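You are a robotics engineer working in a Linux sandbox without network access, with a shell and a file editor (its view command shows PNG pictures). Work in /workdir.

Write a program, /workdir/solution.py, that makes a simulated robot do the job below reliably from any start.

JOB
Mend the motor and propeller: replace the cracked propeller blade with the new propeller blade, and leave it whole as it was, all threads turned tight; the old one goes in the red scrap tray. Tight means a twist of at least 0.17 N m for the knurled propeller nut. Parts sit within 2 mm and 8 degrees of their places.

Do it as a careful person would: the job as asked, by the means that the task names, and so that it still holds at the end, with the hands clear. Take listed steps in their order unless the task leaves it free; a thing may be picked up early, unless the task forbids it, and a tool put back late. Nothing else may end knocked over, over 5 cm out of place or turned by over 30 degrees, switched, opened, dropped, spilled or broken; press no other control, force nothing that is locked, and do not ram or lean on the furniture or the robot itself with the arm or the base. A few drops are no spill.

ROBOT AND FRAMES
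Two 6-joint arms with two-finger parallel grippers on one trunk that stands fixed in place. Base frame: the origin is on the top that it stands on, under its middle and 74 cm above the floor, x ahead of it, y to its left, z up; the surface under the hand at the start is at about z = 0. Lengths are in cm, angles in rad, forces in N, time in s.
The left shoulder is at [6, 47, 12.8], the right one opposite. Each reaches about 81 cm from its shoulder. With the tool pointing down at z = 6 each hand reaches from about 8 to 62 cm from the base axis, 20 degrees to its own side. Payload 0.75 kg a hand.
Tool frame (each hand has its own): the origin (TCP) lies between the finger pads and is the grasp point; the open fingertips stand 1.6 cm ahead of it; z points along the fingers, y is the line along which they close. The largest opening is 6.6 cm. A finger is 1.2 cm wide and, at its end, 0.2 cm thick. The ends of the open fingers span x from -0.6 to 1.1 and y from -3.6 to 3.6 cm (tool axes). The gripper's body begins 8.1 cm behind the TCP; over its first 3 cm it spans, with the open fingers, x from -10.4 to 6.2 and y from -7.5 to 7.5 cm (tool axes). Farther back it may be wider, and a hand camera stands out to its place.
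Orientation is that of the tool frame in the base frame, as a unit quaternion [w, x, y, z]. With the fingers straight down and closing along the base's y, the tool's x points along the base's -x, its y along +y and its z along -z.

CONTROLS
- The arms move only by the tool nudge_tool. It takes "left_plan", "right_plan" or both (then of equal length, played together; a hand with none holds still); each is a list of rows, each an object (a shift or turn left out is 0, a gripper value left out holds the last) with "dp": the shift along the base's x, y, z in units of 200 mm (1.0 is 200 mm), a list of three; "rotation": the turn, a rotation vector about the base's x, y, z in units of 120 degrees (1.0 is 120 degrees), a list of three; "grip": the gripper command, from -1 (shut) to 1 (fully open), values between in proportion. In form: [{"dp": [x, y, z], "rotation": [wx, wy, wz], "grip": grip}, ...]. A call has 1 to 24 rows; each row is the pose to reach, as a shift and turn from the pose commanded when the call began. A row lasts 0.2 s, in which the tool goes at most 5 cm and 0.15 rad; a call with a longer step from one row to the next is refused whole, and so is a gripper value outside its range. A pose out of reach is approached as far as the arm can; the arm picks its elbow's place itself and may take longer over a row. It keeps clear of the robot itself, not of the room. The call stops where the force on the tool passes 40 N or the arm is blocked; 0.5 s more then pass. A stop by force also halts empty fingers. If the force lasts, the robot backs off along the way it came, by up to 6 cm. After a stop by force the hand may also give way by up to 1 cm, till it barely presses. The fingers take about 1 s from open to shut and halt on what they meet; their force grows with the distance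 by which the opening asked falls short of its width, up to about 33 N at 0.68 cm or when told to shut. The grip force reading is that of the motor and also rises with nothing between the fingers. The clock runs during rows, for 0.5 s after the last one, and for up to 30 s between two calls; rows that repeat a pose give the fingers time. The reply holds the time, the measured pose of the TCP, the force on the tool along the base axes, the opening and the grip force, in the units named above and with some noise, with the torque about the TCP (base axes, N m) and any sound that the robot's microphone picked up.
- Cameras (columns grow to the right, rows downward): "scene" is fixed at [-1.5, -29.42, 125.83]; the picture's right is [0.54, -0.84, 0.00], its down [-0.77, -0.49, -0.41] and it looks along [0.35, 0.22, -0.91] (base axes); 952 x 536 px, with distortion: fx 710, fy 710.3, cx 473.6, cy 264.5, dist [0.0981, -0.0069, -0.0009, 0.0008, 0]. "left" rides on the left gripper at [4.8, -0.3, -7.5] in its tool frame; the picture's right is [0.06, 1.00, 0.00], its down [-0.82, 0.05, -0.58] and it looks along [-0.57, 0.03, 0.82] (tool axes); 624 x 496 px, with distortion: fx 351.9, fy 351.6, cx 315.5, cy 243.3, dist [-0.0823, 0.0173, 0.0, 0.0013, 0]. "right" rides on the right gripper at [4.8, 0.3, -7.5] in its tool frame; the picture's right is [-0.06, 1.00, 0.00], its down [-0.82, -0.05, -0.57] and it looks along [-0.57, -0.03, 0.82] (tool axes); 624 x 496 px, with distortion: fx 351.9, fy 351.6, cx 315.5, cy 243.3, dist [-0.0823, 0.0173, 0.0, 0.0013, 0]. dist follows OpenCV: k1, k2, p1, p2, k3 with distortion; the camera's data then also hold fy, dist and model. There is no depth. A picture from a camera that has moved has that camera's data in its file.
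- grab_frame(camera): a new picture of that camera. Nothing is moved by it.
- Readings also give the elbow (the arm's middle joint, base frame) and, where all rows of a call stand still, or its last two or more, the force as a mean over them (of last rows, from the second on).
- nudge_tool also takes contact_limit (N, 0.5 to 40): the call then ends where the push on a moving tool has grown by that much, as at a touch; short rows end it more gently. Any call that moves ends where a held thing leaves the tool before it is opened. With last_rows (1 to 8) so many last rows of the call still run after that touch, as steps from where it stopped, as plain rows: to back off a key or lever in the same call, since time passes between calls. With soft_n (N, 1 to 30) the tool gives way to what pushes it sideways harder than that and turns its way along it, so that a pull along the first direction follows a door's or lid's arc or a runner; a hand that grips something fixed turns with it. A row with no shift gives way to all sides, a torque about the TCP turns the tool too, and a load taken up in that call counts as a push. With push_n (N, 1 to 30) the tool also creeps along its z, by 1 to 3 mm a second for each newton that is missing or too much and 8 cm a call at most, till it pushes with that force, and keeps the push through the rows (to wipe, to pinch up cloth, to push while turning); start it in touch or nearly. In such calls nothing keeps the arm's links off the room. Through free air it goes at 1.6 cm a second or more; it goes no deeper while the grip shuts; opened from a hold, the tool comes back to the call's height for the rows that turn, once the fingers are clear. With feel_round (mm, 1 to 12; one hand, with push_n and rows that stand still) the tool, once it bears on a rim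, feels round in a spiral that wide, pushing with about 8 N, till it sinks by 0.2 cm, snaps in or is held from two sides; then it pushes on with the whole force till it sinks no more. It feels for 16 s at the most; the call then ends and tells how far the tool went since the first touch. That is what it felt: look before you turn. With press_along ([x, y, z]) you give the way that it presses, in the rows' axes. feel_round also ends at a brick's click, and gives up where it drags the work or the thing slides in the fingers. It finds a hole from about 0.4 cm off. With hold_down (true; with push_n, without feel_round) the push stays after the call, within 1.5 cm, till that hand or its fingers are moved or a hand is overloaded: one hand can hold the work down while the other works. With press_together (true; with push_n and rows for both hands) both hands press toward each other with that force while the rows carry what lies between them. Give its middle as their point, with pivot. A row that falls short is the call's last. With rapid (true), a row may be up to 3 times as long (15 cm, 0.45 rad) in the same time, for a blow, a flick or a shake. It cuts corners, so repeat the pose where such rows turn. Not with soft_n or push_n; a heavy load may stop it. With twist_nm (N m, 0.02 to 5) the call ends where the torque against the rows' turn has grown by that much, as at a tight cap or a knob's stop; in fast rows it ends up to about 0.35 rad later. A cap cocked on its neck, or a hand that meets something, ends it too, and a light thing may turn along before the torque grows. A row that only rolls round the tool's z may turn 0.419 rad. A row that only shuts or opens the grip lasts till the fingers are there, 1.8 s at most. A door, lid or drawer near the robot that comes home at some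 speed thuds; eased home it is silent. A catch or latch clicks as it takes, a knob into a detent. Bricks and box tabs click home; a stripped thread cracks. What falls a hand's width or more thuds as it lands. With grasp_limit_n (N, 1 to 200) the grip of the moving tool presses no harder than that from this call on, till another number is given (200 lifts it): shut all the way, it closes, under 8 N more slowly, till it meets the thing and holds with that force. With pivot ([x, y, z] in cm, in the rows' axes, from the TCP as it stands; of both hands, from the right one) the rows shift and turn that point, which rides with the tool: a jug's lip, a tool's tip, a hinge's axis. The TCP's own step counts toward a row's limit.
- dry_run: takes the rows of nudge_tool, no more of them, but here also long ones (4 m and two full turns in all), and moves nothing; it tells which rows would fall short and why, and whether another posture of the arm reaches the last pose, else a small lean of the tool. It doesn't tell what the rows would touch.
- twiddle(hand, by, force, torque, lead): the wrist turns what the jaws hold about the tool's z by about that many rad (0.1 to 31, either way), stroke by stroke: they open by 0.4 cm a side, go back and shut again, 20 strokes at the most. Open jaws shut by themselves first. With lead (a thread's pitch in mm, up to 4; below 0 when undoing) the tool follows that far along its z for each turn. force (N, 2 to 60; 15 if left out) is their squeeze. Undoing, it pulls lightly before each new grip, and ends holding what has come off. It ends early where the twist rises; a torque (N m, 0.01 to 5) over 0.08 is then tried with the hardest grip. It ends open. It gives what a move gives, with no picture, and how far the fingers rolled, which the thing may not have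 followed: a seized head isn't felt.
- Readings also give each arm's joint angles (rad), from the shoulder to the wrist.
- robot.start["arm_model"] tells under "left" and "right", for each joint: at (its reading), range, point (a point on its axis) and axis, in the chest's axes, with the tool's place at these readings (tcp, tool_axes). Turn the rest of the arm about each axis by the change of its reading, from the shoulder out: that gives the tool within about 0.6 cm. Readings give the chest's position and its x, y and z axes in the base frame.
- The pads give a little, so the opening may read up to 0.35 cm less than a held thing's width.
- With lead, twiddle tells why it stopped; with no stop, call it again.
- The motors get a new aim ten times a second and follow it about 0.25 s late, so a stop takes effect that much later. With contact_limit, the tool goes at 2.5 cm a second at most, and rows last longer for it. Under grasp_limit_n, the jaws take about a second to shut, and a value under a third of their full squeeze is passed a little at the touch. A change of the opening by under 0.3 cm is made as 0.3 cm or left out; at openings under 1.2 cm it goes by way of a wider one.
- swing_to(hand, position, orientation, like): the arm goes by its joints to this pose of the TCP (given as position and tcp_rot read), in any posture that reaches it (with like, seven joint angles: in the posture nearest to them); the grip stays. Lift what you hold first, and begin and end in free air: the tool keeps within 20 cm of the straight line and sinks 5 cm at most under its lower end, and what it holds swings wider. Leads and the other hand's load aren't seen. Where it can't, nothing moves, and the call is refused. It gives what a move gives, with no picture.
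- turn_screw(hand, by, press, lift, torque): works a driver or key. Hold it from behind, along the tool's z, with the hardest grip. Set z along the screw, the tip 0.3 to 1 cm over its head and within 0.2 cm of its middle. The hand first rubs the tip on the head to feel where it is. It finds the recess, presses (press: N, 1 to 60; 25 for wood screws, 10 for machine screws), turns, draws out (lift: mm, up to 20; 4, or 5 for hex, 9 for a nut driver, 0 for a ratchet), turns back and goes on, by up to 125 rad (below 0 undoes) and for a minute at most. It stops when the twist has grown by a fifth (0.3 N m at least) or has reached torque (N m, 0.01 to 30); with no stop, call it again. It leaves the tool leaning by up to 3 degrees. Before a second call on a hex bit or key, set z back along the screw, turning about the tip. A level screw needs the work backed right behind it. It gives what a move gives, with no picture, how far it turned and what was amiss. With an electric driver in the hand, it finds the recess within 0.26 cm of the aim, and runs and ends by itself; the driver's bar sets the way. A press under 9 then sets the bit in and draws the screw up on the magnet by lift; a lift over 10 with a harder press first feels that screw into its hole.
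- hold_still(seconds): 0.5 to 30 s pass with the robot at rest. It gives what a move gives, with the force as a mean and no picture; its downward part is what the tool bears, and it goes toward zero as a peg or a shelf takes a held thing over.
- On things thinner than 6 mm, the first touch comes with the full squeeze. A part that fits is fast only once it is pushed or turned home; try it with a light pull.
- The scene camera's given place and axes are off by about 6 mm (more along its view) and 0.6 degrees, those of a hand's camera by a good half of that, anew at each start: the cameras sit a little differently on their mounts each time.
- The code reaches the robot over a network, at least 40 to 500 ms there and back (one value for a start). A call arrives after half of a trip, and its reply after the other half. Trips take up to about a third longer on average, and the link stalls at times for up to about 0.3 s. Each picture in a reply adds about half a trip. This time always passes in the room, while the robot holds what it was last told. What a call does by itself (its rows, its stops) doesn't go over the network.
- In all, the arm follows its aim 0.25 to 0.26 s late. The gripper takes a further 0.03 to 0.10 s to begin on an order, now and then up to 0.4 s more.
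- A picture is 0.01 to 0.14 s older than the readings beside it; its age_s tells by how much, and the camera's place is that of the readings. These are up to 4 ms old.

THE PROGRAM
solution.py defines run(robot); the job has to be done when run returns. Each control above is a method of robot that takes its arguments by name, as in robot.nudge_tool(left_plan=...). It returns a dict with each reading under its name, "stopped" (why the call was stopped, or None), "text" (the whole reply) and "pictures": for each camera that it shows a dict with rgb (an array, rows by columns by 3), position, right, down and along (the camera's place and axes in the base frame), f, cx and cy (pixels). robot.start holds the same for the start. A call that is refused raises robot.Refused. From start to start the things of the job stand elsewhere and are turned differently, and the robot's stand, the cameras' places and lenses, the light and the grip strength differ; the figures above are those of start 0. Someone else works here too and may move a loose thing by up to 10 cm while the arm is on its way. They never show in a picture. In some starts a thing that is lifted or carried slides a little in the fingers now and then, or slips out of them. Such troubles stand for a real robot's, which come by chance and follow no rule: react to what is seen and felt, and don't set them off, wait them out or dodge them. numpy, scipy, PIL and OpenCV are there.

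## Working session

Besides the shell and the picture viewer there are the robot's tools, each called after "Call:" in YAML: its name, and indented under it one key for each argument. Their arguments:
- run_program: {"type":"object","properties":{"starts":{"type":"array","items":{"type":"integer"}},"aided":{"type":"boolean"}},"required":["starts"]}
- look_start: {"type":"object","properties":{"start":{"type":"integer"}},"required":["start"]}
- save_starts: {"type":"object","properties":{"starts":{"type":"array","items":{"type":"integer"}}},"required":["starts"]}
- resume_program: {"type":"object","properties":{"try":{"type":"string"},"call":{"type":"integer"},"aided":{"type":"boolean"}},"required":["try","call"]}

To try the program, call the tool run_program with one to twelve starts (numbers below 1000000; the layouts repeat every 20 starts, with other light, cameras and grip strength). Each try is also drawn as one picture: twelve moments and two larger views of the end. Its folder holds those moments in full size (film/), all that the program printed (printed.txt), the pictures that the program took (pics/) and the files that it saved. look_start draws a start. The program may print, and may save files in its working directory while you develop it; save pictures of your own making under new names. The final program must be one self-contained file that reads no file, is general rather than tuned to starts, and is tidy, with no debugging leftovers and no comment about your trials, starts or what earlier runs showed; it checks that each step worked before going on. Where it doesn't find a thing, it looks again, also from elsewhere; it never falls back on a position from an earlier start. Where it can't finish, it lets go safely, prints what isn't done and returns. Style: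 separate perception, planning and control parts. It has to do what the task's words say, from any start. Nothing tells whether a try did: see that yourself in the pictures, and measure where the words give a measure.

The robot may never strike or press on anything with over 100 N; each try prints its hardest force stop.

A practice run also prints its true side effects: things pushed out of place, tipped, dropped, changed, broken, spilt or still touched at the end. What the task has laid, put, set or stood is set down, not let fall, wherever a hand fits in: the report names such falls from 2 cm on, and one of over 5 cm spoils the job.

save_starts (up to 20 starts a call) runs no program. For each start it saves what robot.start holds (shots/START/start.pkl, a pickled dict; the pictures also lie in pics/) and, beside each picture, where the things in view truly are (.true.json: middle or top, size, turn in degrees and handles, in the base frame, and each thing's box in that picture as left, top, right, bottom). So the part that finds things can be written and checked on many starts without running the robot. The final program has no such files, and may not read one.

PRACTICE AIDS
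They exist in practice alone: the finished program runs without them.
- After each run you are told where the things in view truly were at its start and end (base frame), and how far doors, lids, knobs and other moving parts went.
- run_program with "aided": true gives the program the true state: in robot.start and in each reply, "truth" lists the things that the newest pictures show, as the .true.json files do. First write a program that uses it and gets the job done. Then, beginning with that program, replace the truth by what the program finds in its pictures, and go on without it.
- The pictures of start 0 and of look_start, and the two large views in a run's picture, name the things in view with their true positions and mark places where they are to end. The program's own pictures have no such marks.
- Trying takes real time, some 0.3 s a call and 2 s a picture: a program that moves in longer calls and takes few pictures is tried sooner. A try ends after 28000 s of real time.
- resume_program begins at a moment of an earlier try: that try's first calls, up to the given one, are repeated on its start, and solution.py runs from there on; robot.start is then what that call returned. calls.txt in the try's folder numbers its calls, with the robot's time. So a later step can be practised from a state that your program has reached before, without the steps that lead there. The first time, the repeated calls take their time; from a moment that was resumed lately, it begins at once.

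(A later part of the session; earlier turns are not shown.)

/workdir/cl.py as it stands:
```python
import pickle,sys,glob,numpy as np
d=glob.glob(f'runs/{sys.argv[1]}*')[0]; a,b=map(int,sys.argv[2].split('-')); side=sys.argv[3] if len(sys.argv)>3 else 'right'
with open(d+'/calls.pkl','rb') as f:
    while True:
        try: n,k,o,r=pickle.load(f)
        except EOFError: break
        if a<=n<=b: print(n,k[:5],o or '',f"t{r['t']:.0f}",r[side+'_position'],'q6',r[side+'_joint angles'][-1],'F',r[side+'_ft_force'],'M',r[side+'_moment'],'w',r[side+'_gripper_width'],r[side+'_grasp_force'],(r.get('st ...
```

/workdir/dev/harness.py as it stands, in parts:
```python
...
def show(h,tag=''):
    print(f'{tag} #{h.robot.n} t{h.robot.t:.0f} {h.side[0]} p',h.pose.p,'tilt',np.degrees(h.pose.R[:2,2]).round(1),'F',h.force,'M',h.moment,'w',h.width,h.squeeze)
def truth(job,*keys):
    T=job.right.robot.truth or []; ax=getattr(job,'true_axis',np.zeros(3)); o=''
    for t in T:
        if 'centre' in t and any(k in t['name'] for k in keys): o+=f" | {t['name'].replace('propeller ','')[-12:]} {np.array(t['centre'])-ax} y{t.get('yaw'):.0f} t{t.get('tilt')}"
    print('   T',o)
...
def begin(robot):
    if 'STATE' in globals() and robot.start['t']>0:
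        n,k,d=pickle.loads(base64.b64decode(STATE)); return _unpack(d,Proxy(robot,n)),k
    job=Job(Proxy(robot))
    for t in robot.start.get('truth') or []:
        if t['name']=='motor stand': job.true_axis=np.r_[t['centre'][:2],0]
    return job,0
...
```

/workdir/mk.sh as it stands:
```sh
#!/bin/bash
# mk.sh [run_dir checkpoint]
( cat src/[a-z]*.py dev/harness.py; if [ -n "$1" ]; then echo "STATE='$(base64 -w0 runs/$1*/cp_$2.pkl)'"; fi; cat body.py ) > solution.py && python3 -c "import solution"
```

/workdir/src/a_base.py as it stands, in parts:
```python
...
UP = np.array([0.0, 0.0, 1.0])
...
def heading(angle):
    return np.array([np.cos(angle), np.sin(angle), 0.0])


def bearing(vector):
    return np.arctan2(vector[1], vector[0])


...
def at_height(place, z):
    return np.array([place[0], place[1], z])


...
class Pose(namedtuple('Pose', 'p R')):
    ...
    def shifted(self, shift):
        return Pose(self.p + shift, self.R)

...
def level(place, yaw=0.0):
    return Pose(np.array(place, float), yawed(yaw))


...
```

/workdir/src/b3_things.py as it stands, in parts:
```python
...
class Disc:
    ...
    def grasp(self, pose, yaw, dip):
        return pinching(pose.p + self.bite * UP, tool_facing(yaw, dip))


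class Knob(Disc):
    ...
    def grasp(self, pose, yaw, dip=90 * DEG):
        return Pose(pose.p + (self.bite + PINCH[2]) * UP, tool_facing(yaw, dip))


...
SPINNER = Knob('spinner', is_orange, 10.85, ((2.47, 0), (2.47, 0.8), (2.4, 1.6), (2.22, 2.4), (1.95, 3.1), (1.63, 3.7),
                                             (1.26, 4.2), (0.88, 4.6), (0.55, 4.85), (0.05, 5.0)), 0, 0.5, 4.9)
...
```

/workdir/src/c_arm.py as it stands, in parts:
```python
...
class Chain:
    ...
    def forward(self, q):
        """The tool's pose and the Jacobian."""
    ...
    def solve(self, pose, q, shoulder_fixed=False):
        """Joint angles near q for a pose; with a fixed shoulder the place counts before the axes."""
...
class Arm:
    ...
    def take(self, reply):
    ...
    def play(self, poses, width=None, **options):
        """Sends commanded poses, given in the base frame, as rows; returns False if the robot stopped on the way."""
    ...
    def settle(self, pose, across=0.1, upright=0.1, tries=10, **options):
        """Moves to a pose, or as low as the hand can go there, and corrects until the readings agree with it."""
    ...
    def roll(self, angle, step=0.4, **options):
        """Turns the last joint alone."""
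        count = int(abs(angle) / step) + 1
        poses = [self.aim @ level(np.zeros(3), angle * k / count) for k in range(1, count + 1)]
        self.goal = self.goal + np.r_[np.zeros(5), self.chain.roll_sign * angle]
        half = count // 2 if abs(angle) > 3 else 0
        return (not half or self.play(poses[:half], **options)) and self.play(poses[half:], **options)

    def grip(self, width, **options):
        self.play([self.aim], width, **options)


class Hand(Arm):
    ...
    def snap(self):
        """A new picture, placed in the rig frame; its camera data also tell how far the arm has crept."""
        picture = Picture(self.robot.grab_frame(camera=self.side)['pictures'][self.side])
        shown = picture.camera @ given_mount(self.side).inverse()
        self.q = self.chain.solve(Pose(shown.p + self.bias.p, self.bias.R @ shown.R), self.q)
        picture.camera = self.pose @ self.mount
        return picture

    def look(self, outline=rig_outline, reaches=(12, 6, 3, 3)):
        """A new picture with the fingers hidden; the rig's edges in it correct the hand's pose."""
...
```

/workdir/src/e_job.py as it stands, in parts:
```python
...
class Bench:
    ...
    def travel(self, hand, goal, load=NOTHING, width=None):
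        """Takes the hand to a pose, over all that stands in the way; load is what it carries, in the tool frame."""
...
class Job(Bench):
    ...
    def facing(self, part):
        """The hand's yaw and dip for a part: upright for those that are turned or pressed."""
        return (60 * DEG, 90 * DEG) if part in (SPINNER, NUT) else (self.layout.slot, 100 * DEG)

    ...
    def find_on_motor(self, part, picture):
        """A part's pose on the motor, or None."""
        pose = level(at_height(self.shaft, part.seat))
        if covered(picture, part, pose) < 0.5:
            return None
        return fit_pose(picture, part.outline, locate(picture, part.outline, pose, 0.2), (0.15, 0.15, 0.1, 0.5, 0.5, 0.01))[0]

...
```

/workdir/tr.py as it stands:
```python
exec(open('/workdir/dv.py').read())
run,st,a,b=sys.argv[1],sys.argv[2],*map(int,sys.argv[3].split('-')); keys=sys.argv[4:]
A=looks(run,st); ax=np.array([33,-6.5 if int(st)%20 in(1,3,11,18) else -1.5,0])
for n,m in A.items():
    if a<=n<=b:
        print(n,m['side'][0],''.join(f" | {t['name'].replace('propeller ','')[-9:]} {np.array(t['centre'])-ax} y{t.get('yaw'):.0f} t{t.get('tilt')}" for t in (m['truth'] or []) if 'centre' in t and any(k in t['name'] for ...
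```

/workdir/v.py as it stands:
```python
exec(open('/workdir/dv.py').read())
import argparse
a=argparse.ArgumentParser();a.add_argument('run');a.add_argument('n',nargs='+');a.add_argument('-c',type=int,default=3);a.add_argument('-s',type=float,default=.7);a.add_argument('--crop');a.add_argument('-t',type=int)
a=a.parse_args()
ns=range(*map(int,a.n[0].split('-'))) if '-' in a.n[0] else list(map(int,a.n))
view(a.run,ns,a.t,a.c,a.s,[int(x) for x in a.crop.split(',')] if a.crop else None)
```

```bash
cd /workdir && python3 tr.py 040 1 10-70 bell spinner 'propeller hub' | cut -c1-200; python3 cl.py 040_start1 12-19 | cut -c1-140; python3 cl.py 040_start1 38-48 | cut -c1-140;  python3 cl.py 040_start1 33-48 left | cut -c1-140; python3 v.py 040 10-62 -t 1 -c 4 -s 0.6
```

```text
10 r  | otor bell [0.  0.  8.8] y-90 t0 | grey hub [0.  0.  9.2] y-180 t0 | ack plate [ 0.   0.  10.9] y-90 t0 | e spinner [ 0.   0.  13.3] y-90 t0
12 r  | otor bell [0.  0.  8.8] y-90 t0 | grey hub [0.  0.  9.2] y-180 t0 | ack plate [ 0.   0.  10.9] y-90 t0 | e spinner [ 0.   0.  13.3] y-90 t0
20 r  | otor bell [-0.1  0.   8.8] y8 t0 | grey hub [-0.1  0.   9.2] y-82 t0 | ack plate [-0.1  0.  10.9] y8 t0 | e spinner [-0.1  0.  13.3] y26 t0
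23 l  | otor bell [-0.1  0.   8.8] y8 t0 | grey hub [-0.1  0.   9.2] y-82 t0 | ack plate [-0.1  0.  10.9] y8 t0 | e spinner [-0.1  0.  13.3] y26 t0
25 l  | otor bell [-0.1  0.   8.8] y8 t0 | grey hub [-0.1  0.   9.2] y-82 t0 | ack plate [-0.1  0.  10.9] y8 t0 | e spinner [-0.1  0.  13.3] y26 t0
27 l  | otor bell [-0.1  0.   8.8] y8 t0 | grey hub [-0.1  0.   9.2] y-82 t0 | ack plate [-0.1  0.  10.9] y8 t0 | e spinner [-0.1  0.  13.3] y26 t0
30 l  | otor bell [-0.1  0.   8.8] y8 t0 | grey hub [-0.1  0.   9.2] y-82 t0 | ack plate [-0.1  0.  10.9] y8 t0 | e spinner [-0.1  0.  13.3] y26 t0
37 r  | otor bell [0.  0.  8.8] y9 t1 | grey hub [0.  0.  9.3] y-81 t1 | ack plate [ 0.  0. 11.] y9 t1 | e spinner [ 0.   0.  13.3] y27 t1
47 r  | otor bell [ 0.1 -1.3 10. ] y6 t19 | grey hub [ 0.1 -1.4 10.4] y-84 t19 | ack plate [ 0.2 -2.  12. ] y6 t19
59 r  | otor bell [ 0.2 -1.2 10. ] y6 t17 | grey hub [ 0.2 -1.3 10.4] y-84 t17 | ack plate [ 0.3 -1.8 12.1] y6 t17
13 nudge  t21 [32.89, -5.76, 13.23] q6 0.944 F [0.6, 0.2, 2.2] M [-0.13, 0.06, 0.02] w 6.6 0.1 
14 nudge  t22 [32.89, -5.83, 13.17] q6 0.944 F [4.1, 4.4, 1.4] M [-0.15, 0.1, 0.0] w 6.6 0.2 
15 nudge  t24 [32.84, -5.91, 13.05] q6 0.944 F [3.0, 4.5, 1.7] M [0.0, 0.04, -0.01] w 6.6 0.1 
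16 nudge  t26 [32.73, -6.02, 13.03] q6 0.944 F [2.4, 3.9, 0.5] M [-0.13, 0.11, -0.01] w 4.92 32.4 
17 nudge  t29 [32.84, -6.05, 13.05] q6 -1.073 F [2.8, 2.5, -0.1] M [-0.09, 0.02, 0.01] w 4.92 32.8 
18 nudge  t30 [32.79, -6.0, 13.05] q6 -1.075 F [3.1, 5.0, 1.6] M [-0.15, 0.08, -0.03] w 6.6 0.1 
19 nudge  t32 [32.72, -6.17, 20.76] q6 -1.077 F [-5.9, -8.3, -3.6] M [0.03, -0.09, 0.02] w 6.6 0.1 
38 nudge  t64 [32.8, -6.0, 13.34] q6 -0.07 F [0.5, 1.0, 3.5] M [-0.19, 0.04, -0.03] w 6.6 0.0 
39 nudge  t65 [32.78, -5.97, 13.06] q6 -0.07 F [3.7, 4.7, 2.5] M [-0.16, 0.07, 0.0] w 6.6 0.0 
40 nudge  t66 [32.82, -6.11, 13.05] q6 -0.07 F [-1.0, -0.8, -1.9] M [0.14, -0.09, 0.0] w 6.6 0.1 
41 nudge  t68 [32.77, -6.15, 13.07] q6 -0.072 F [-2.2, -2.9, -2.0] M [0.09, -0.11, -0.05] w 6.6 0.1 
42 nudge  t69 [32.83, -6.17, 13.08] q6 -0.08 F [0.3, 0.3, 0.3] M [-0.03, 0.03, 0.01] w 6.6 0.2 
43 nudge  t71 [32.88, -6.13, 13.1] q6 -0.082 F [-0.1, 0.2, 1.3] M [0.05, -0.01, 0.08] w 4.88 32.9 
44 nudge  t73 [32.98, -6.4, 16.08] q6 -0.084 F [1.2, 0.5, -2.7] M [0.09, -0.09, -0.02] w 4.88 32.7 
45 nudge  t77 [24.53, -30.0, 11.48] q6 -0.316 F [4.3, 4.7, -0.1] M [-0.14, 0.03, 0.0] w 4.88 32.5 
46 nudge  t78 [24.33, -30.22, 6.16] q6 -0.318 F [-0.8, -0.3, 3.1] M [-0.09, 0.09, -0.04] w 4.88 32.9 
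48 nudge  t80 [23.93, -30.22, 4.1] q6 -0.305 F [1.0, 0.1, 3.1] M [-0.07, 0.14, -0.03] w 4.88 33.0 
33 nudge  t55 [33.2, -5.19, 6.36] q6 0.398 F [-1.4, 2.8, -0.9] M [-0.01, 0.0, -0.04] w 5.8 0.1 
34 nudge  t56 [33.27, -5.21, 6.32] q6 0.398 F [-1.4, 2.8, -1.8] M [-0.22, -0.06, -0.08] w 5.8 0.1 
35 nudge  t58 [33.36, -5.19, 6.28] q6 0.398 F [-1.6, 1.4, -0.4] M [0.09, 0.06, 0.07] w 4.12 32.7 
36 nudge  t61 [33.4, -5.21, 6.32] q6 0.398 F [-1.9, 1.5, -0.3] M [0.1, 0.06, 0.1] w 4.12 33.3 
38 nudge  t64 [33.41, -5.21, 6.37] q6 0.398 F [-1.9, 0.3, 1.0] M [0.08, 0.03, 0.09] w 4.12 32.9 
39 nudge  t65 [33.41, -5.22, 6.38] q6 0.398 F [-0.2, 1.2, -0.9] M [0.08, 0.02, 0.02] w 4.12 32.7 
40 nudge  t66 [33.42, -5.22, 6.39] q6 0.398 F [-0.8, 0.7, 0.7] M [0.04, 0.0, 0.0] w 4.12 32.8 
41 nudge  t68 [33.42, -5.23, 6.4] q6 0.398 F [-0.1, 1.2, -0.6] M [0.09, 0.05, 0.05] w 4.12 33.1 
42 nudge  t69 [33.42, -5.23, 6.4] q6 0.398 F [-1.1, 0.9, -1.3] M [0.03, 0.03, 0.03] w 4.12 32.7 
43 nudge  t71 [33.44, -5.23, 6.41] q6 0.398 F [-0.2, 1.6, 0.0] M [0.05, 0.01, -0.01] w 4.12 32.8 
44 nudge  t73 [33.49, -5.53, 8.04] q6 0.398 F [-2.1, 4.1, 1.4] M [-0.1, 0.0, -0.05] w 4.12 32.4 
45 nudge  t77 [33.37, -5.52, 7.6] q6 0.396 F [-1.3, 0.7, 3.3] M [0.01, 0.0, -0.05] w 4.12 32.6 
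46 nudge  t78 [33.38, -5.52, 7.6] q6 0.396 F [-0.7, -0.3, 3.3] M [0.0, 0.01, -0.01] w 4.12 31.7 
48 nudge  t80 [33.38, -5.51, 7.59] q6 0.396 F [-1.7, -0.9, 3.7] M [0.0, -0.01, -0.01] w 4.12 32.7 
```

View /workdir/tmp/m.png

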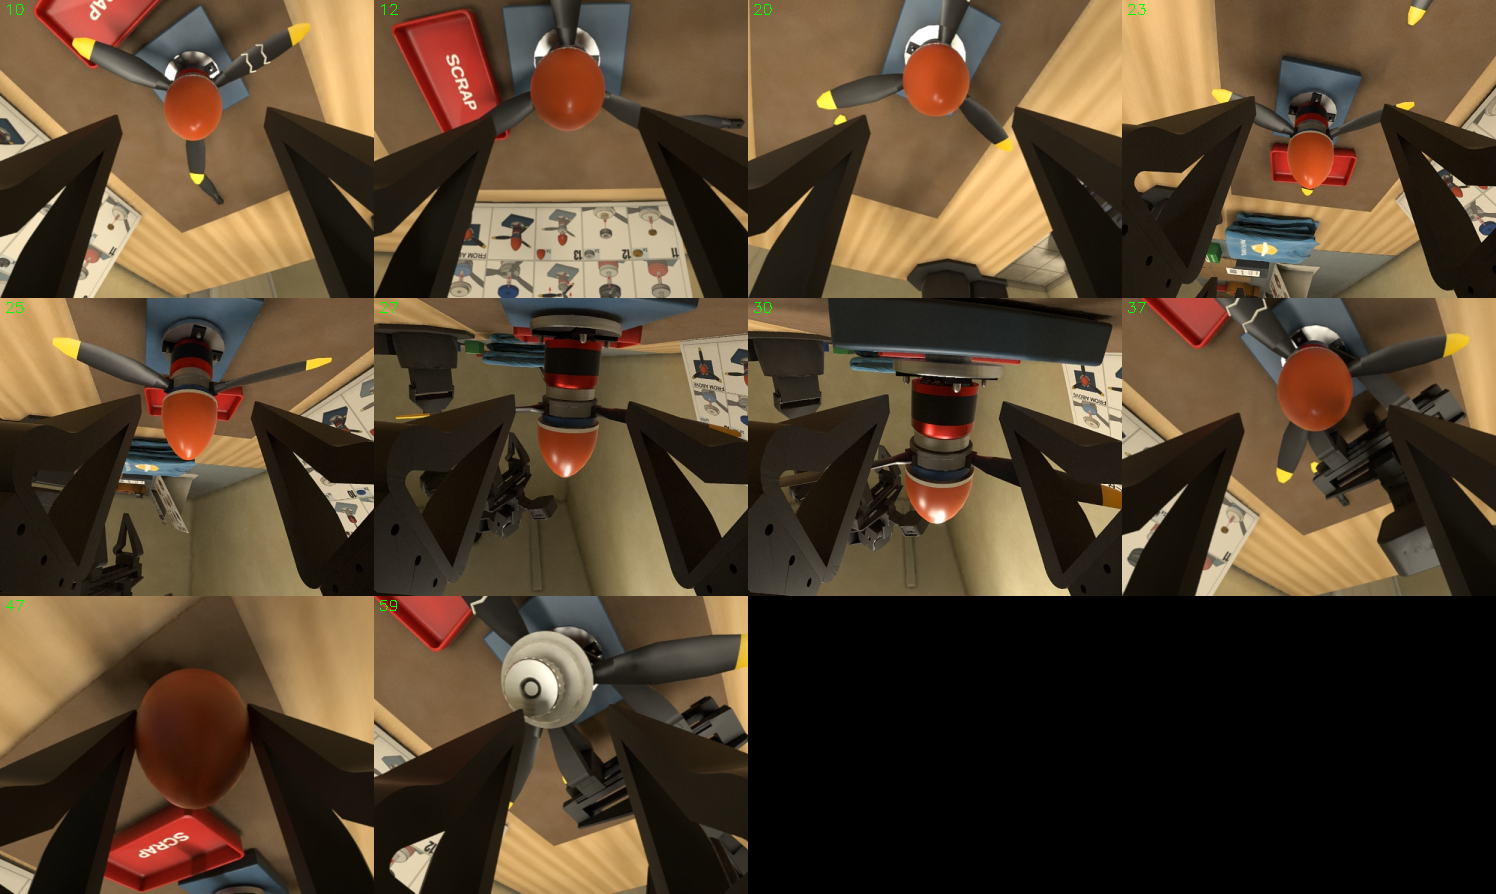

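```bash
cd /workdir && python3 cl.py 038_start3 29-31 left | cut -c1-110; python3 cl.py 038_start3 84-86 left | cut -c1-110; python3 cl.py 038_start2 30-33 left | cut -c1-110;  python3 cl.py 038_start5 27-31 left | cut -c1-110; cat > body.py <<'EOF'
def run(robot):
    job,_=begin(robot); hand=job.right; L=job.left; part=SPINNER
    yaw,dip=job.facing(part)
    job.travel(hand, part.grasp(level(at_height(job.shaft, job.layout.motor_top + 1.0)), yaw, dip), width=part.opening)
    pose = level(job.find_on_motor(part, hand.look()).p)
    def both(tag):
        L.take(hand.reply if hand.reply['t']>L.reply['t'] else L.reply); hand.take(L.reply); show(hand,tag); show(L,tag)
    both('start'); truth(job,'bell','stand')
    a=L.aim
    for d in (0.7,1.4,2.1):
        L.play([a.shifted(-d*UP)]*2); show(L,f'pre{d}'); hand.look(); truth(job,'bell','stand')
    pose = level(job.find_on_motor(part, hand.look()).p)
    hand.settle(part.grasp(pose, yaw, dip)); hand.grip(0); both('grip')
    for k in range(3):
        hand.roll(-0.1); both('roll'); hand.look(); truth(job,'bell','e spinner')
    a=hand.aim
    for d in (0.6,1.2,1.8,2.4,3.0):
        hand.play([a.shifted(d*UP)]*2); both(f'up{d}'); hand.look(); truth(job,'bell','e spinner')
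EOF
./mk.sh 040_start1 4
```

```text
29 nudge  t44 [34.82, -3.66, 6.74] q6 -0.049 F [-2.7, 3.5, 2.6] M [0.03, 0.07, -0.06] w 4.09 33.3 
30 nudge  t46 [34.81, -3.69, 6.73] q6 -0.049 F [-1.5, 2.2, 2.6] M [0.04, 0.03, 0.01] w 4.09 32.9 
31 nudge  t50 [34.82, -3.7, 6.73] q6 -0.049 F [-2.5, 4.2, 3.4] M [0.08, 0.06, -0.03] w 4.09 32.9 
84 nudge  t138 [34.87, -3.73, 6.7] q6 -0.054 F [-0.4, 1.8, 3.4] M [0.11, 0.03, 0.02] w 4.09 32.9 
85 nudge  t139 [34.78, -3.84, 6.87] q6 -0.059 F [-2.8, 3.6, 6.1] M [0.22, -0.05, -0.01] w 4.09 32.8 
86 nudge  t140 [34.84, -3.75, 6.72] q6 -0.049 F [-0.4, 0.7, 0.7] M [-0.16, -0.16, -0.01] w 4.09 32.3 
30 nudge  t44 [33.19, 0.03, 6.29] q6 0.0 F [-1.7, 0.6, -0.3] M [0.0, 0.01, 0.04] w 4.08 32.3 
31 nudge  t45 [33.19, 0.03, 6.29] q6 0.0 F [-1.1, 0.5, 0.1] M [0.02, -0.01, 0.01] w 4.08 33.1 
32 nudge  t46 [33.19, 0.03, 6.29] q6 0.0 F [-1.9, -0.1, 1.3] M [0.01, 0.02, 0.0] w 4.08 32.6 
33 nudge  t47 [33.2, 0.03, 6.29] q6 0.0 F [-0.9, 0.1, -0.5] M [0.01, -0.02, 0.0] w 4.08 32.4 
27 nudge  t47 [32.17, -0.71, 6.49] q6 0.0 F [-1.9, 4.4, 2.1] M [-0.03, -0.15, 0.0] w 4.1 33.1 
28 nudge  t49 [32.19, -0.71, 6.48] q6 -0.002 F [-2.0, 3.9, 3.3] M [-0.05, -0.11, 0.02] w 4.1 33.4 
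29 nudge  t53 [32.21, -0.73, 6.48] q6 -0.002 F [-2.3, 5.3, 3.5] M [0.07, -0.08, 0.01] w 4.1 32.7 
30 nudge  t54 [32.22, -0.73, 6.48] q6 -0.002 F [-1.6, 3.6, 3.7] M [0.03, -0.02, -0.02] w 4.1 32.5 
```

Call:
resume_program:
  try: "040_start1"
  call: 35
  aided: true

```text
start 1: the program ran to its end; ended at 90 s after 28 calls; force stops 0; side effects: motor bell is still touched; spinner is still touched; picture: runs/041_start1/film.png
truly, at the start (base frame, cm): black cross mount middle [33.0, -6.5, 4.8], turned -90.0 degrees; red motor bell middle [33.0, -6.5, 8.8], turned -90.0 degrees; silver drive collar middle [33.0, -6.5, 8.2], turned -90.0 degrees; grey propeller hub middle [33.0, -6.5, 9.2], turned -180.0 degrees; propeller blade middle [41.5, 11.4, 1.5], turned -90.0 degrees; propeller blade middle [36.1, -11.8, 9.3], turned -60.0 degrees; propeller blade middle [36.1, -1.2, 9.3], turned 60.0 degrees; white spinner back plate middle [33.0, -6.5, 10.9], turned -90.0 degrees; orange spinner middle [33.0, -6.5, 13.3], turned -90.0 degrees; cracked propeller blade middle [26.9, -6.5, 9.3], turned 180.0 degrees; red scrap tray top [35.6, -18.9, 1.6], turned -173.0 degrees; red scrap tray middle [35.6, -18.9, 2.3], turned 7.0 degrees; motor stand middle [33.0, -6.5, 3.0], turned -90.0 degrees; motor building board middle [37.0, -6.5, 0.6], turned -90.0 degrees; blue club t-shirt middle [30.1, -53.2, 5.3], its own corners (two of the hem, then the upper outer ends) [[42.1, -51.1, 5.5], [41.7, -57.6, 5.0], [33.0, -60.2, 5.1], [33.5, -46.0, 5.3]], the middle of its top edge [42.6, -53.2, 4.9], 27% lying open; motor leaflet middle [67.8, -8.3, 13.3], turned -90.0 degrees
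truly, at the end (base frame, cm): black cross mount middle [33.1, -6.6, 4.8], turned -90.0 degrees; red motor bell middle [33.1, -6.8, 8.8], turned 13.0 degrees; silver drive collar middle [33.1, -6.8, 8.2], turned 13.0 degrees; grey propeller hub middle [33.1, -6.8, 9.2], turned -77.0 degrees; propeller blade middle [41.5, 11.3, 1.5], turned -90.0 degrees; propeller blade middle [37.6, -2.7, 9.6], turned 43.0 degrees; propeller blade middle [27.2, -5.2, 9.4], turned 165.0 degrees; white spinner back plate middle [33.1, -6.9, 11.0], turned 13.0 degrees; orange spinner middle [33.0, -6.9, 15.3], turned 44.0 degrees; cracked propeller blade middle [34.5, -12.8, 9.2], turned -77.0 degrees; red scrap tray top [35.6, -18.9, 1.6], turned -173.0 degrees; motor stand middle [33.0, -6.6, 3.0], turned -90.0 degrees; motor building board middle [37.0, -6.5, 0.6], turned -90.0 degrees; red scrap tray middle [35.6, -18.9, 2.3], turned 7.0 degrees; motor leaflet middle [67.8, -8.3, 13.3], turned -90.0 degrees
r bell [ 0.1 -0.2  8.8] y10 t1 | r back plate [ 0.  -0.2 10.9] y10 t1 | ange spinner [ 0.  -0.2 13.3] y32 t1
roll #50 t77 r p [ 0.05 -0.1  13.02] tilt [-0.1  0.1] F [2.6 2.7 1.5] M [-0.08  0.07 -0.12] w 4.9 33.4
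roll #50 t77 l p [-0.02  0.88  6.45] tilt [  9.  -55.6] F [-5.   7.4  6.6] M [-0.23 -0.04  0.03] w 4.12 32.5
   T  | d motor bell [ 0.1 -0.2  8.8] y11 t1 | r back plate [ 0.  -0.2 10.9] y11 t1 | ange spinner [ 0.  -0.2 13.3] y37 t1
roll #52 t79 r p [ 0.02 -0.08 13.02] tilt [-0.   0.1] F [2.9 4.4 1.3] M [-0.1   0.07 -0.08] w 4.9 32.2
roll #52 t79 l p [-0.01  0.86  6.45] tilt [  9.  -55.6] F [-5.9  7.1  7. ] M [-0.2  -0.05  0.02] w 4.12 33.0
   T  | d motor bell [ 0.1 -0.2  8.8] y13 t1 | r back plate [ 0.  -0.2 10.9] y13 t1 | ange spinner [ 0.  -0.2 13.3] y43 t1
up0.6 #54 t81 r p [-0.01 -0.2  13.03] tilt [-0.1 -0.3] F [ -2.9  -4.2 -13.1] M [ 0.3  -0.17 -0.13] w 4.9 32.6
up0.6 #54 t81 l p [-0.06  0.79  6.46] tilt [  9.1 -55.6] F [-5.   6.5 11.1] M [ 0.17 -0.07  0.12] w 4.12 32.8
   T  | d motor bell [ 0.  -0.3  8.8] y13 t2 | r back plate [ 0.  -0.3 11. ] y13 t2 | ange spinner [-0.1 -0.4 13.3] y43 t2
up1.2 #56 t83 r p [-0.06 -0.31 13.14] tilt [-0.5 -0.9] F [ -2.9  -8.3 -16.3] M [ 0.29 -0.17 -0.06] w 4.9 32.9
up1.2 #56 t83 l p [-0.06  0.77  6.55] tilt [  9.  -55.7] F [-5.1  6.6 12.3] M [ 0.21 -0.11  0.08] w 4.12 31.8
   T  | d motor bell [ 0.  -0.4  8.9] y13 t2 | r back plate [ 0.  -0.5 11.1] y13 t2 | ange spinner [-0.1 -0.5 13.4] y43 t2
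  TEXT 58 heard: pop
up1.8 #58 t85 r p [ 0.03 -0.16 13.9 ] tilt [-0.5 -0.9] F [-1.  -0.9 -2.9] M [ 0.06 -0.13  0.03] w 4.9 32.7
up1.8 #58 t85 l p [-0.01  0.77  6.5 ] tilt [  9.1 -55.7] F [-3.4  6.   6.4] M [-0.24 -0.04 -0.08] w 4.12 32.6
   T  | d motor bell [ 0.1 -0.3  8.8] y13 t2 | r back plate [ 0.  -0.4 11. ] y13 t2 | ange spinner [ 0.  -0.4 14.2] y44 t3
up2.4 #60 t87 r p [ 0.04 -0.17 14.42] tilt [-0.5 -1.1] F [-0.6 -2.  -4.2] M [ 0.09 -0.13 -0.02] w 4.9 33.1
up2.4 #60 t87 l p [0.01 0.78 6.47] tilt [  9.  -55.6] F [-3.5  6.2  7.3] M [-0.15 -0.01 -0.08] w 4.12 32.1
   T  | d motor bell [ 0.1 -0.3  8.8] y13 t2 | r back plate [ 0.1 -0.4 11. ] y13 t2 | ange spinner [ 0.  -0.4 14.7] y44 t3
up3.0 #62 t89 r p [ 0.01 -0.14 15.03] tilt [-0.5 -1.1] F [ 0.1 -0.8 -3.6] M [ 0.1  -0.09 -0.04] w 4.9 33.2
up3.0 #62 t89 l p [0.02 0.78 6.46] tilt [  9.  -55.6] F [-4.2  6.1  8.1] M [-0.1  -0.01 -0.03] w 4.12 32.8
   T  | d motor bell [ 0.1 -0.3  8.8] y13 t2 | r back plate [ 0.1 -0.4 11. ] y13 t2 | ange spinner [ 0.  -0.4 15.3] y44 t3
```

```bash
cd /workdir && head -c 2600 runs/041_start1/printed.txt
```

```text
start #37 t61 r p [-0.1  -0.16 18.55] tilt [ 0.  -0.4] F [-5.8 -7.4 -3.4] M [ 0.1  -0.05 -0.02] w 6.6 0.0
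start #37 t61 l p [-0.09  1.12  6.55] tilt [  8.9 -55.2] F [-1.   0.8  0.7] M [0.11 0.05 0.07] w 4.12 32.8
   T  | d motor bell [0.  0.  8.8] y9 t1 | motor stand [0. 0. 3.] y-90 t0
pre0.7 #38 t63 l p [-0.09  1.09  6.66] tilt [  9.  -55.3] F [-3.3  3.6  0.9] M [0.3  0.02 0.02] w 4.12 32.7
   T  | d motor bell [0. 0. 9.] y9 t1 | motor stand [0. 0. 3.] y-90 t0
pre1.4 #40 t65 l p [-0.07  1.05  6.48] tilt [  8.9 -55.5] F [-5.1  6.2  6.1] M [0.32 0.04 0.03] w 4.12 32.2
   T  | d motor bell [ 0.  -0.1  8.8] y9 t2 | motor stand [0. 0. 3.] y-90 t0
pre2.1 #42 t67 l p [-0.05  1.01  6.44] tilt [  8.9 -55.6] F [-8.  13.5 10.8] M [ 0.26  0.09 -0.01] w 4.12 33.0
   T  | d motor bell [ 0.  -0.1  8.8] y9 t1 | motor stand [0. 0. 3.] y-90 t0
 g4.9grip #47 t74 r p [ 0.04 -0.14 13.04] tilt [-0.1  0. ] F [1.3 1.8 1.3] M [-0.05 -0.09  0.01] w 4.9 32.5
grip #47 t74 l p [-0.04  0.95  6.45] tilt [  8.9 -55.6] F [-8.3 15.7 10.2] M [ 0.04  0.05 -0.13] w 4.12 32.4
roll #48 t75 r p [ 0.05 -0.13 13.04] tilt [-0.1  0.1] F [1.4 2.6 2.7] M [-0.05  0.06 -0.14] w 4.9 32.9
roll #48 t75 l p [-0.04  0.92  6.45] tilt [  9.1 -55.6] F [-7.1 10.3  8.1] M [-0.18  0.01  0.08] w 4.12 32.8
   T  | d motor bell [ 0.1 -0.2  8.8] y10 t1 | r back plate [ 0.  -0.2 10.9] y10 t1 | ange spinner [ 0.  -0.2 13.3] y32 t1
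roll #50 t77 r p [ 0.05 -0.1  13.02] tilt [-0.1  0.1] F [2.6 2.7 1.5] M [-0.08  0.07 -0.12] w 4.9 33.4
roll #50 t77 l p [-0.02  0.88  6.45] tilt [  9.  -55.6] F [-5.   7.4  6.6] M [-0.23 -0.04  0.03] w 4.12 32.5
   T  | d motor bell [ 0.1 -0.2  8.8] y11 t1 | r back plate [ 0.  -0.2 10.9] y11 t1 | ange spinner [ 0.  -0.2 13.3] y37 t1
roll #52 t79 r p [ 0.02 -0.08 13.02] tilt [-0.   0.1] F [2.9 4.4 1.3] M [-0.1   0.07 -0.08] w 4.9 32.2
roll #52 t79 l p [-0.01  0.86  6.45] tilt [  9.  -55.6] F [-5.9  7.1  7. ] M [-0.2  -0.05  0.02] w 4.12 33.0
   T  | d motor bell [ 0.1 -0.2  8.8] y13 t1 | r back plate [ 0.  -0.2 10.9] y13 t1 | ange spinner [ 0.  -0.2 13.3] y43 t1
up0.6 #54 t81 r p [-0.01 -0.2  13.03] tilt [-0.1 -0.3] F [ -2.9  -4.2 -13.1] M [ 0.3  -0.17 -0.13] w 4.9 32.6
up0.6 #54 t81 l p [-0.06  0.79  6.46] tilt [  9.1 -55.6] F [-5.   6.5 11.1] M [ 0.17 -0.07  0.12] w 4.12 32.8
   T  | d motor bell [ 0.  -0.3  8.8] y13 t2 | r back plate [ 0.  -0.3 11. ] y13 t2 | ange spinner [-0.1 -0.4 13.3] y43 t2
up1.2 #56 t83 r p [-0.06 -0.31 13.14] tilt [-0.5 -0.9] F [ -2.9  -8.3 -16.3] M [ 0.29 -0.17 -0.06] w 4.9 32.9
up1.2 #56 t83 l p [-0.06  0.77  6.55] tilt [  9.  -55.7] F [-5.1  6.6 12.3] M [ 0.21 -
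```

```bash
cd /workdir && cat > body.py <<'EOF'
def run(robot):
    job,_=begin(robot); hand=job.right; L=job.left; part=SPINNER
    def st(tag):
        c=L.chain.solve(L.aim,L.q); J=L.chain.forward(L.q)[1]; tau=-J.T@np.r_[L.force/100,L.moment]
        L.snap(); T={t['name']:t for t in L.robot.truth}
        b=T.get('red motor bell'); s=T.get('motor stand')
        print(tag,L.robot.n,'p',L.pose.p,'dq',((c-L.q)*1000).round(0),'tau',tau.round(1),'F',L.force,'bell',b and (np.array(b['centre'])-job.true_axis,b['tilt']),s and np.array(s['centre'])-job.true_axis)
    st('start'); c0=L.chain.solve(L.aim,L.q); J=L.chain.forward(L.q)[1]; print('Jz',J[2],'Jr',heading(bearing(-L.shoulder))@J[:3])
    for d in ((0.015,0,0),(0.03,0,0),(0.045,0,0),(0.045,0.01,0),(0.045,0.01,0.02),(0.045,0.02,0.02),(0.03,0.01,0.02),(0.015,0,0),(0.005,0,0)):
        c=c0.copy(); c[[1,2,4]]+=d; L.play([L.chain.pose(c)]*3); st(str(d))
    for n in (8,15):
        L.take(L.robot.nudge_tool(left_plan=[{}]*15,push_n=n,press_along=[0,0,-1],hold_down=True)); st(f'push{n}')
        L.take(L.robot.hold_still(seconds=3)); st('still')
EOF
./mk.sh 040_start1 4
```

```text
(no output)
```

Call:
resume_program:
  try: "040_start1"
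  call: 35
  aided: true

```text
start 1: the program ran to its end; ended at 97 s after 27 calls; force stops 0; side effects: motor board is still touched; motor bell is still touched; picture: runs/042_start1/film.png
truly, at the start (base frame, cm): black cross mount middle [33.0, -6.5, 4.8], turned -90.0 degrees; red motor bell middle [33.0, -6.5, 8.8], turned -90.0 degrees; silver drive collar middle [33.0, -6.5, 8.2], turned -90.0 degrees; grey propeller hub middle [33.0, -6.5, 9.2], turned -180.0 degrees; propeller blade middle [41.5, 11.4, 1.5], turned -90.0 degrees; propeller blade middle [36.1, -11.8, 9.3], turned -60.0 degrees; propeller blade middle [36.1, -1.2, 9.3], turned 60.0 degrees; white spinner back plate middle [33.0, -6.5, 10.9], turned -90.0 degrees; orange spinner middle [33.0, -6.5, 13.3], turned -90.0 degrees; cracked propeller blade middle [26.9, -6.5, 9.3], turned 180.0 degrees; red scrap tray top [35.6, -18.9, 1.6], turned -173.0 degrees; red scrap tray middle [35.6, -18.9, 2.3], turned 7.0 degrees; motor stand middle [33.0, -6.5, 3.0], turned -90.0 degrees; motor building board middle [37.0, -6.5, 0.6], turned -90.0 degrees; blue club t-shirt middle [30.1, -53.2, 5.3], its own corners (two of the hem, then the upper outer ends) [[42.1, -51.1, 5.5], [41.7, -57.6, 5.0], [33.0, -60.2, 5.1], [33.5, -46.0, 5.3]], the middle of its top edge [42.6, -53.2, 4.9], 27% lying open; motor leaflet middle [67.8, -8.3, 13.3], turned -90.0 degrees
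truly, at the end (base frame, cm): black cross mount middle [33.1, -6.6, 4.8], turned -90.0 degrees; copper wound stator middle [33.1, -6.7, 5.6], turned -60.0 degrees; red motor bell middle [33.1, -6.8, 8.8], turned 9.0 degrees; silver drive collar middle [33.1, -6.8, 8.2], turned 9.0 degrees; grey propeller hub middle [33.1, -6.8, 9.2], turned -81.0 degrees; propeller blade middle [41.6, 11.3, 1.5], turned -90.0 degrees; propeller blade middle [37.9, -2.9, 9.4], turned 39.0 degrees; propeller blade middle [27.4, -4.7, 9.3], turned 161.0 degrees; blue hub plate middle [33.1, -6.8, 10.1], turned 9.0 degrees; white spinner back plate middle [33.1, -6.8, 10.9], turned 9.0 degrees; orange spinner middle [33.1, -6.8, 13.3], turned 26.0 degrees; cracked propeller blade middle [34.1, -12.8, 9.3], turned -81.0 degrees; red scrap tray top [35.6, -19.0, 1.6], turned -173.0 degrees; motor stand middle [33.1, -6.6, 3.0], turned -90.0 degrees; motor building board middle [37.0, -6.6, 0.6], turned -90.0 degrees; red scrap tray middle [35.6, -19.0, 2.3], turned 7.0 degrees
start 36 p [-0.    1.01  6.55] dq [  0. -27.  -1.  13.  -9.  -8.] tau [-0.4 -0.5 -0.8  0.2 -0.2 -0.1] F [-1.6  1.4 -0.4] bell (array([0. , 0. , 8.8]), 1) [0. 0. 3.]
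Jz [ -0.   -58.51 -36.33   5.21 -18.11  -0.  ] Jr [  1.44  -6.39 -27.16   4.59  -1.54   0.  ]
(0.015, 0, 0) 38 p [0.01 1.   6.55] dq [ -0. -12.  -1.  12.  -9.  -5.] tau [-0.6 -0.2 -0.5  0.2  0.1  0. ] F [-1.7  1.2 -0.3] bell (array([0. , 0. , 8.8]), 1) [0. 0. 3.]
(0.03, 0, 0) 40 p [0.05 0.97 6.52] dq [-1.  1. -0.  6. -8. -6.] tau [-0.2  3.1  0.9 -0.   0.9  0. ] F [-2.2  3.5  6. ] bell (array([ 0. , -0.1,  8.8]), 1) [0. 0. 3.]
(0.045, 0, 0) 42 p [0.08 0.93 6.51] dq [  1.  10.   3.   9.   3. -12.] tau [-0.5  5.6  1.2  0.   2.  -0. ] F [-5.2  8.4 10.4] bell (array([ 0.1, -0.1,  8.8]), 0) [0. 0. 3.]
(0.045, 0.01, 0) 44 p [0.07 0.9  6.49] dq [  1.   8.  14.   8.   7. -11.] tau [-0.2  6.8  3.1 -0.4  2.4 -0. ] F [-2.6  4.5 11.8] bell (array([ 0.1, -0.1,  8.8]), 0) [0. 0. 3.]
(0.045, 0.01, 0.02) 46 p [0.11 0.9  6.49] dq [  1.  11.  14.   8.  18. -11.] tau [-0.3  8.   2.9 -0.3  2.9 -0. ] F [-4.7  8.1 14.2] bell (array([ 0.1, -0.1,  8.8]), 0) [0. 0. 3.]
(0.045, 0.02, 0.02) 48 p [0.08 0.92 6.48] dq [-1. 12. 22.  2. 17. -9.] tau [ 0.2  8.4  5.7 -0.8  2.8  0. ] F [ 1.2 -1.  13.7] bell (array([ 0.1, -0.1,  8.8]), 0) [0. 0. 3.]
(0.03, 0.01, 0.02) 50 p [0.06 0.89 6.51] dq [-3. -1. 12. -2. 11. -4.] tau [-0.3  5.   2.7 -0.3  1.9 -0. ] F [-1.2  1.7  8.3] bell (array([ 0.1, -0.1,  8.8]), 0) [0. 0. 3.]
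(0.015, 0, 0) 52 p [0.03 0.88 6.53] dq [ -3. -15.   2.   2. -10.  -4.] tau [-0.5  0.6 -0.4  0.1  0.3 -0. ] F [-2.3  2.4  1.4] bell (array([ 0.1, -0.1,  8.8]), 0) [0. 0. 3.]
(0.005, 0, 0) 54 p [0.05 0.91 6.51] dq [ -1. -25.   2.   7.  -9.  -8.] tau [ 0.2 -0.4 -0.6  0.  -0.1 -0. ] F [-0.5  1.6 -0.7] bell (array([ 0.1, -0.1,  8.8]), 0) [0. 0. 3.]
push8 56 p [0.09 0.8  6.46] dq [  0. -42.   5. -11.  31.  21.] tau [-0.2  5.  -1.6  0.4  1.8 -0.1] F [-9.6 17.8 10.9] bell (array([ 0.1, -0.2,  8.8]), 1) [0. 0. 3.]
still 58 p [0.1  0.77 6.45] dq [  0. -43.   7. -11.  31.  21.] tau [-0.1  4.8 -1.4  0.3  1.7 -0.1] F [-8.9 16.4 10.4] bell (array([ 0.1, -0.2,  8.8]), 1) [0. 0. 3.]
push15 60 p [0.13 0.62 6.32] dq [  0. -61.  12. -29.  64.  44.] tau [-0.2  8.9 -0.   0.3  2.9 -0.1] F [-11.   20.2  18.5] bell (array([ 0.1, -0.2,  8.8]), 0) [ 0.  -0.1  3. ]
still 62 p [0.15 0.6  6.32] dq [  0. -62.  13. -29.  65.  44.] tau [-0.4  8.4 -1.   0.5  2.5 -0.2] F [-12.6  22.1  18.7] bell (array([ 0.1, -0.3,  8.8]), 0) [ 0.1 -0.1  3. ]
```

```bash
cd /workdir && head -c 1500 runs/042_start1/printed.txt
```

```text
start 36 p [-0.    1.01  6.55] dq [  0. -27.  -1.  13.  -9.  -8.] tau [-0.4 -0.5 -0.8  0.2 -0.2 -0.1] F [-1.6  1.4 -0.4] bell (array([0. , 0. , 8.8]), 1) [0. 0. 3.]
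Jz [ -0.   -58.51 -36.33   5.21 -18.11  -0.  ] Jr [  1.44  -6.39 -27.16   4.59  -1.54   0.  ]
(0.015, 0, 0) 38 p [0.01 1.   6.55] dq [ -0. -12.  -1.  12.  -9.  -5.] tau [-0.6 -0.2 -0.5  0.2  0.1  0. ] F [-1.7  1.2 -0.3] bell (array([0. , 0. , 8.8]), 1) [0. 0. 3.]
(0.03, 0, 0) 40 p [0.05 0.97 6.52] dq [-1.  1. -0.  6. -8. -6.] tau [-0.2  3.1  0.9 -0.   0.9  0. ] F [-2.2  3.5  6. ] bell (array([ 0. , -0.1,  8.8]), 1) [0. 0. 3.]
(0.045, 0, 0) 42 p [0.08 0.93 6.51] dq [  1.  10.   3.   9.   3. -12.] tau [-0.5  5.6  1.2  0.   2.  -0. ] F [-5.2  8.4 10.4] bell (array([ 0.1, -0.1,  8.8]), 0) [0. 0. 3.]
(0.045, 0.01, 0) 44 p [0.07 0.9  6.49] dq [  1.   8.  14.   8.   7. -11.] tau [-0.2  6.8  3.1 -0.4  2.4 -0. ] F [-2.6  4.5 11.8] bell (array([ 0.1, -0.1,  8.8]), 0) [0. 0. 3.]
(0.045, 0.01, 0.02) 46 p [0.11 0.9  6.49] dq [  1.  11.  14.   8.  18. -11.] tau [-0.3  8.   2.9 -0.3  2.9 -0. ] F [-4.7  8.1 14.2] bell (array([ 0.1, -0.1,  8.8]), 0) [0. 0. 3.]
(0.045, 0.02, 0.02) 48 p [0.08 0.92 6.48] dq [-1. 12. 22.  2. 17. -9.] tau [ 0.2  8.4  5.7 -0.8  2.8  0. ] F [ 1.2 -1.  13.7] bell (array([ 0.1, -0.1,  8.8]), 0) [0. 0. 3.]
(0.03, 0.01, 0.02) 50 p [0.06 0.89 6.51] dq [-3. -1. 12. -2. 11. -4.] tau [-0.3  5.   2.7 -0.3  1.9 -0. ] F [-1.2  1.7  8.3] bell (array([ 0.1, -0.1,  8.8]), 0) [0. 0. 3.]
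(0.015, 0, 0) 52 p [0.03 0.88 6.
```

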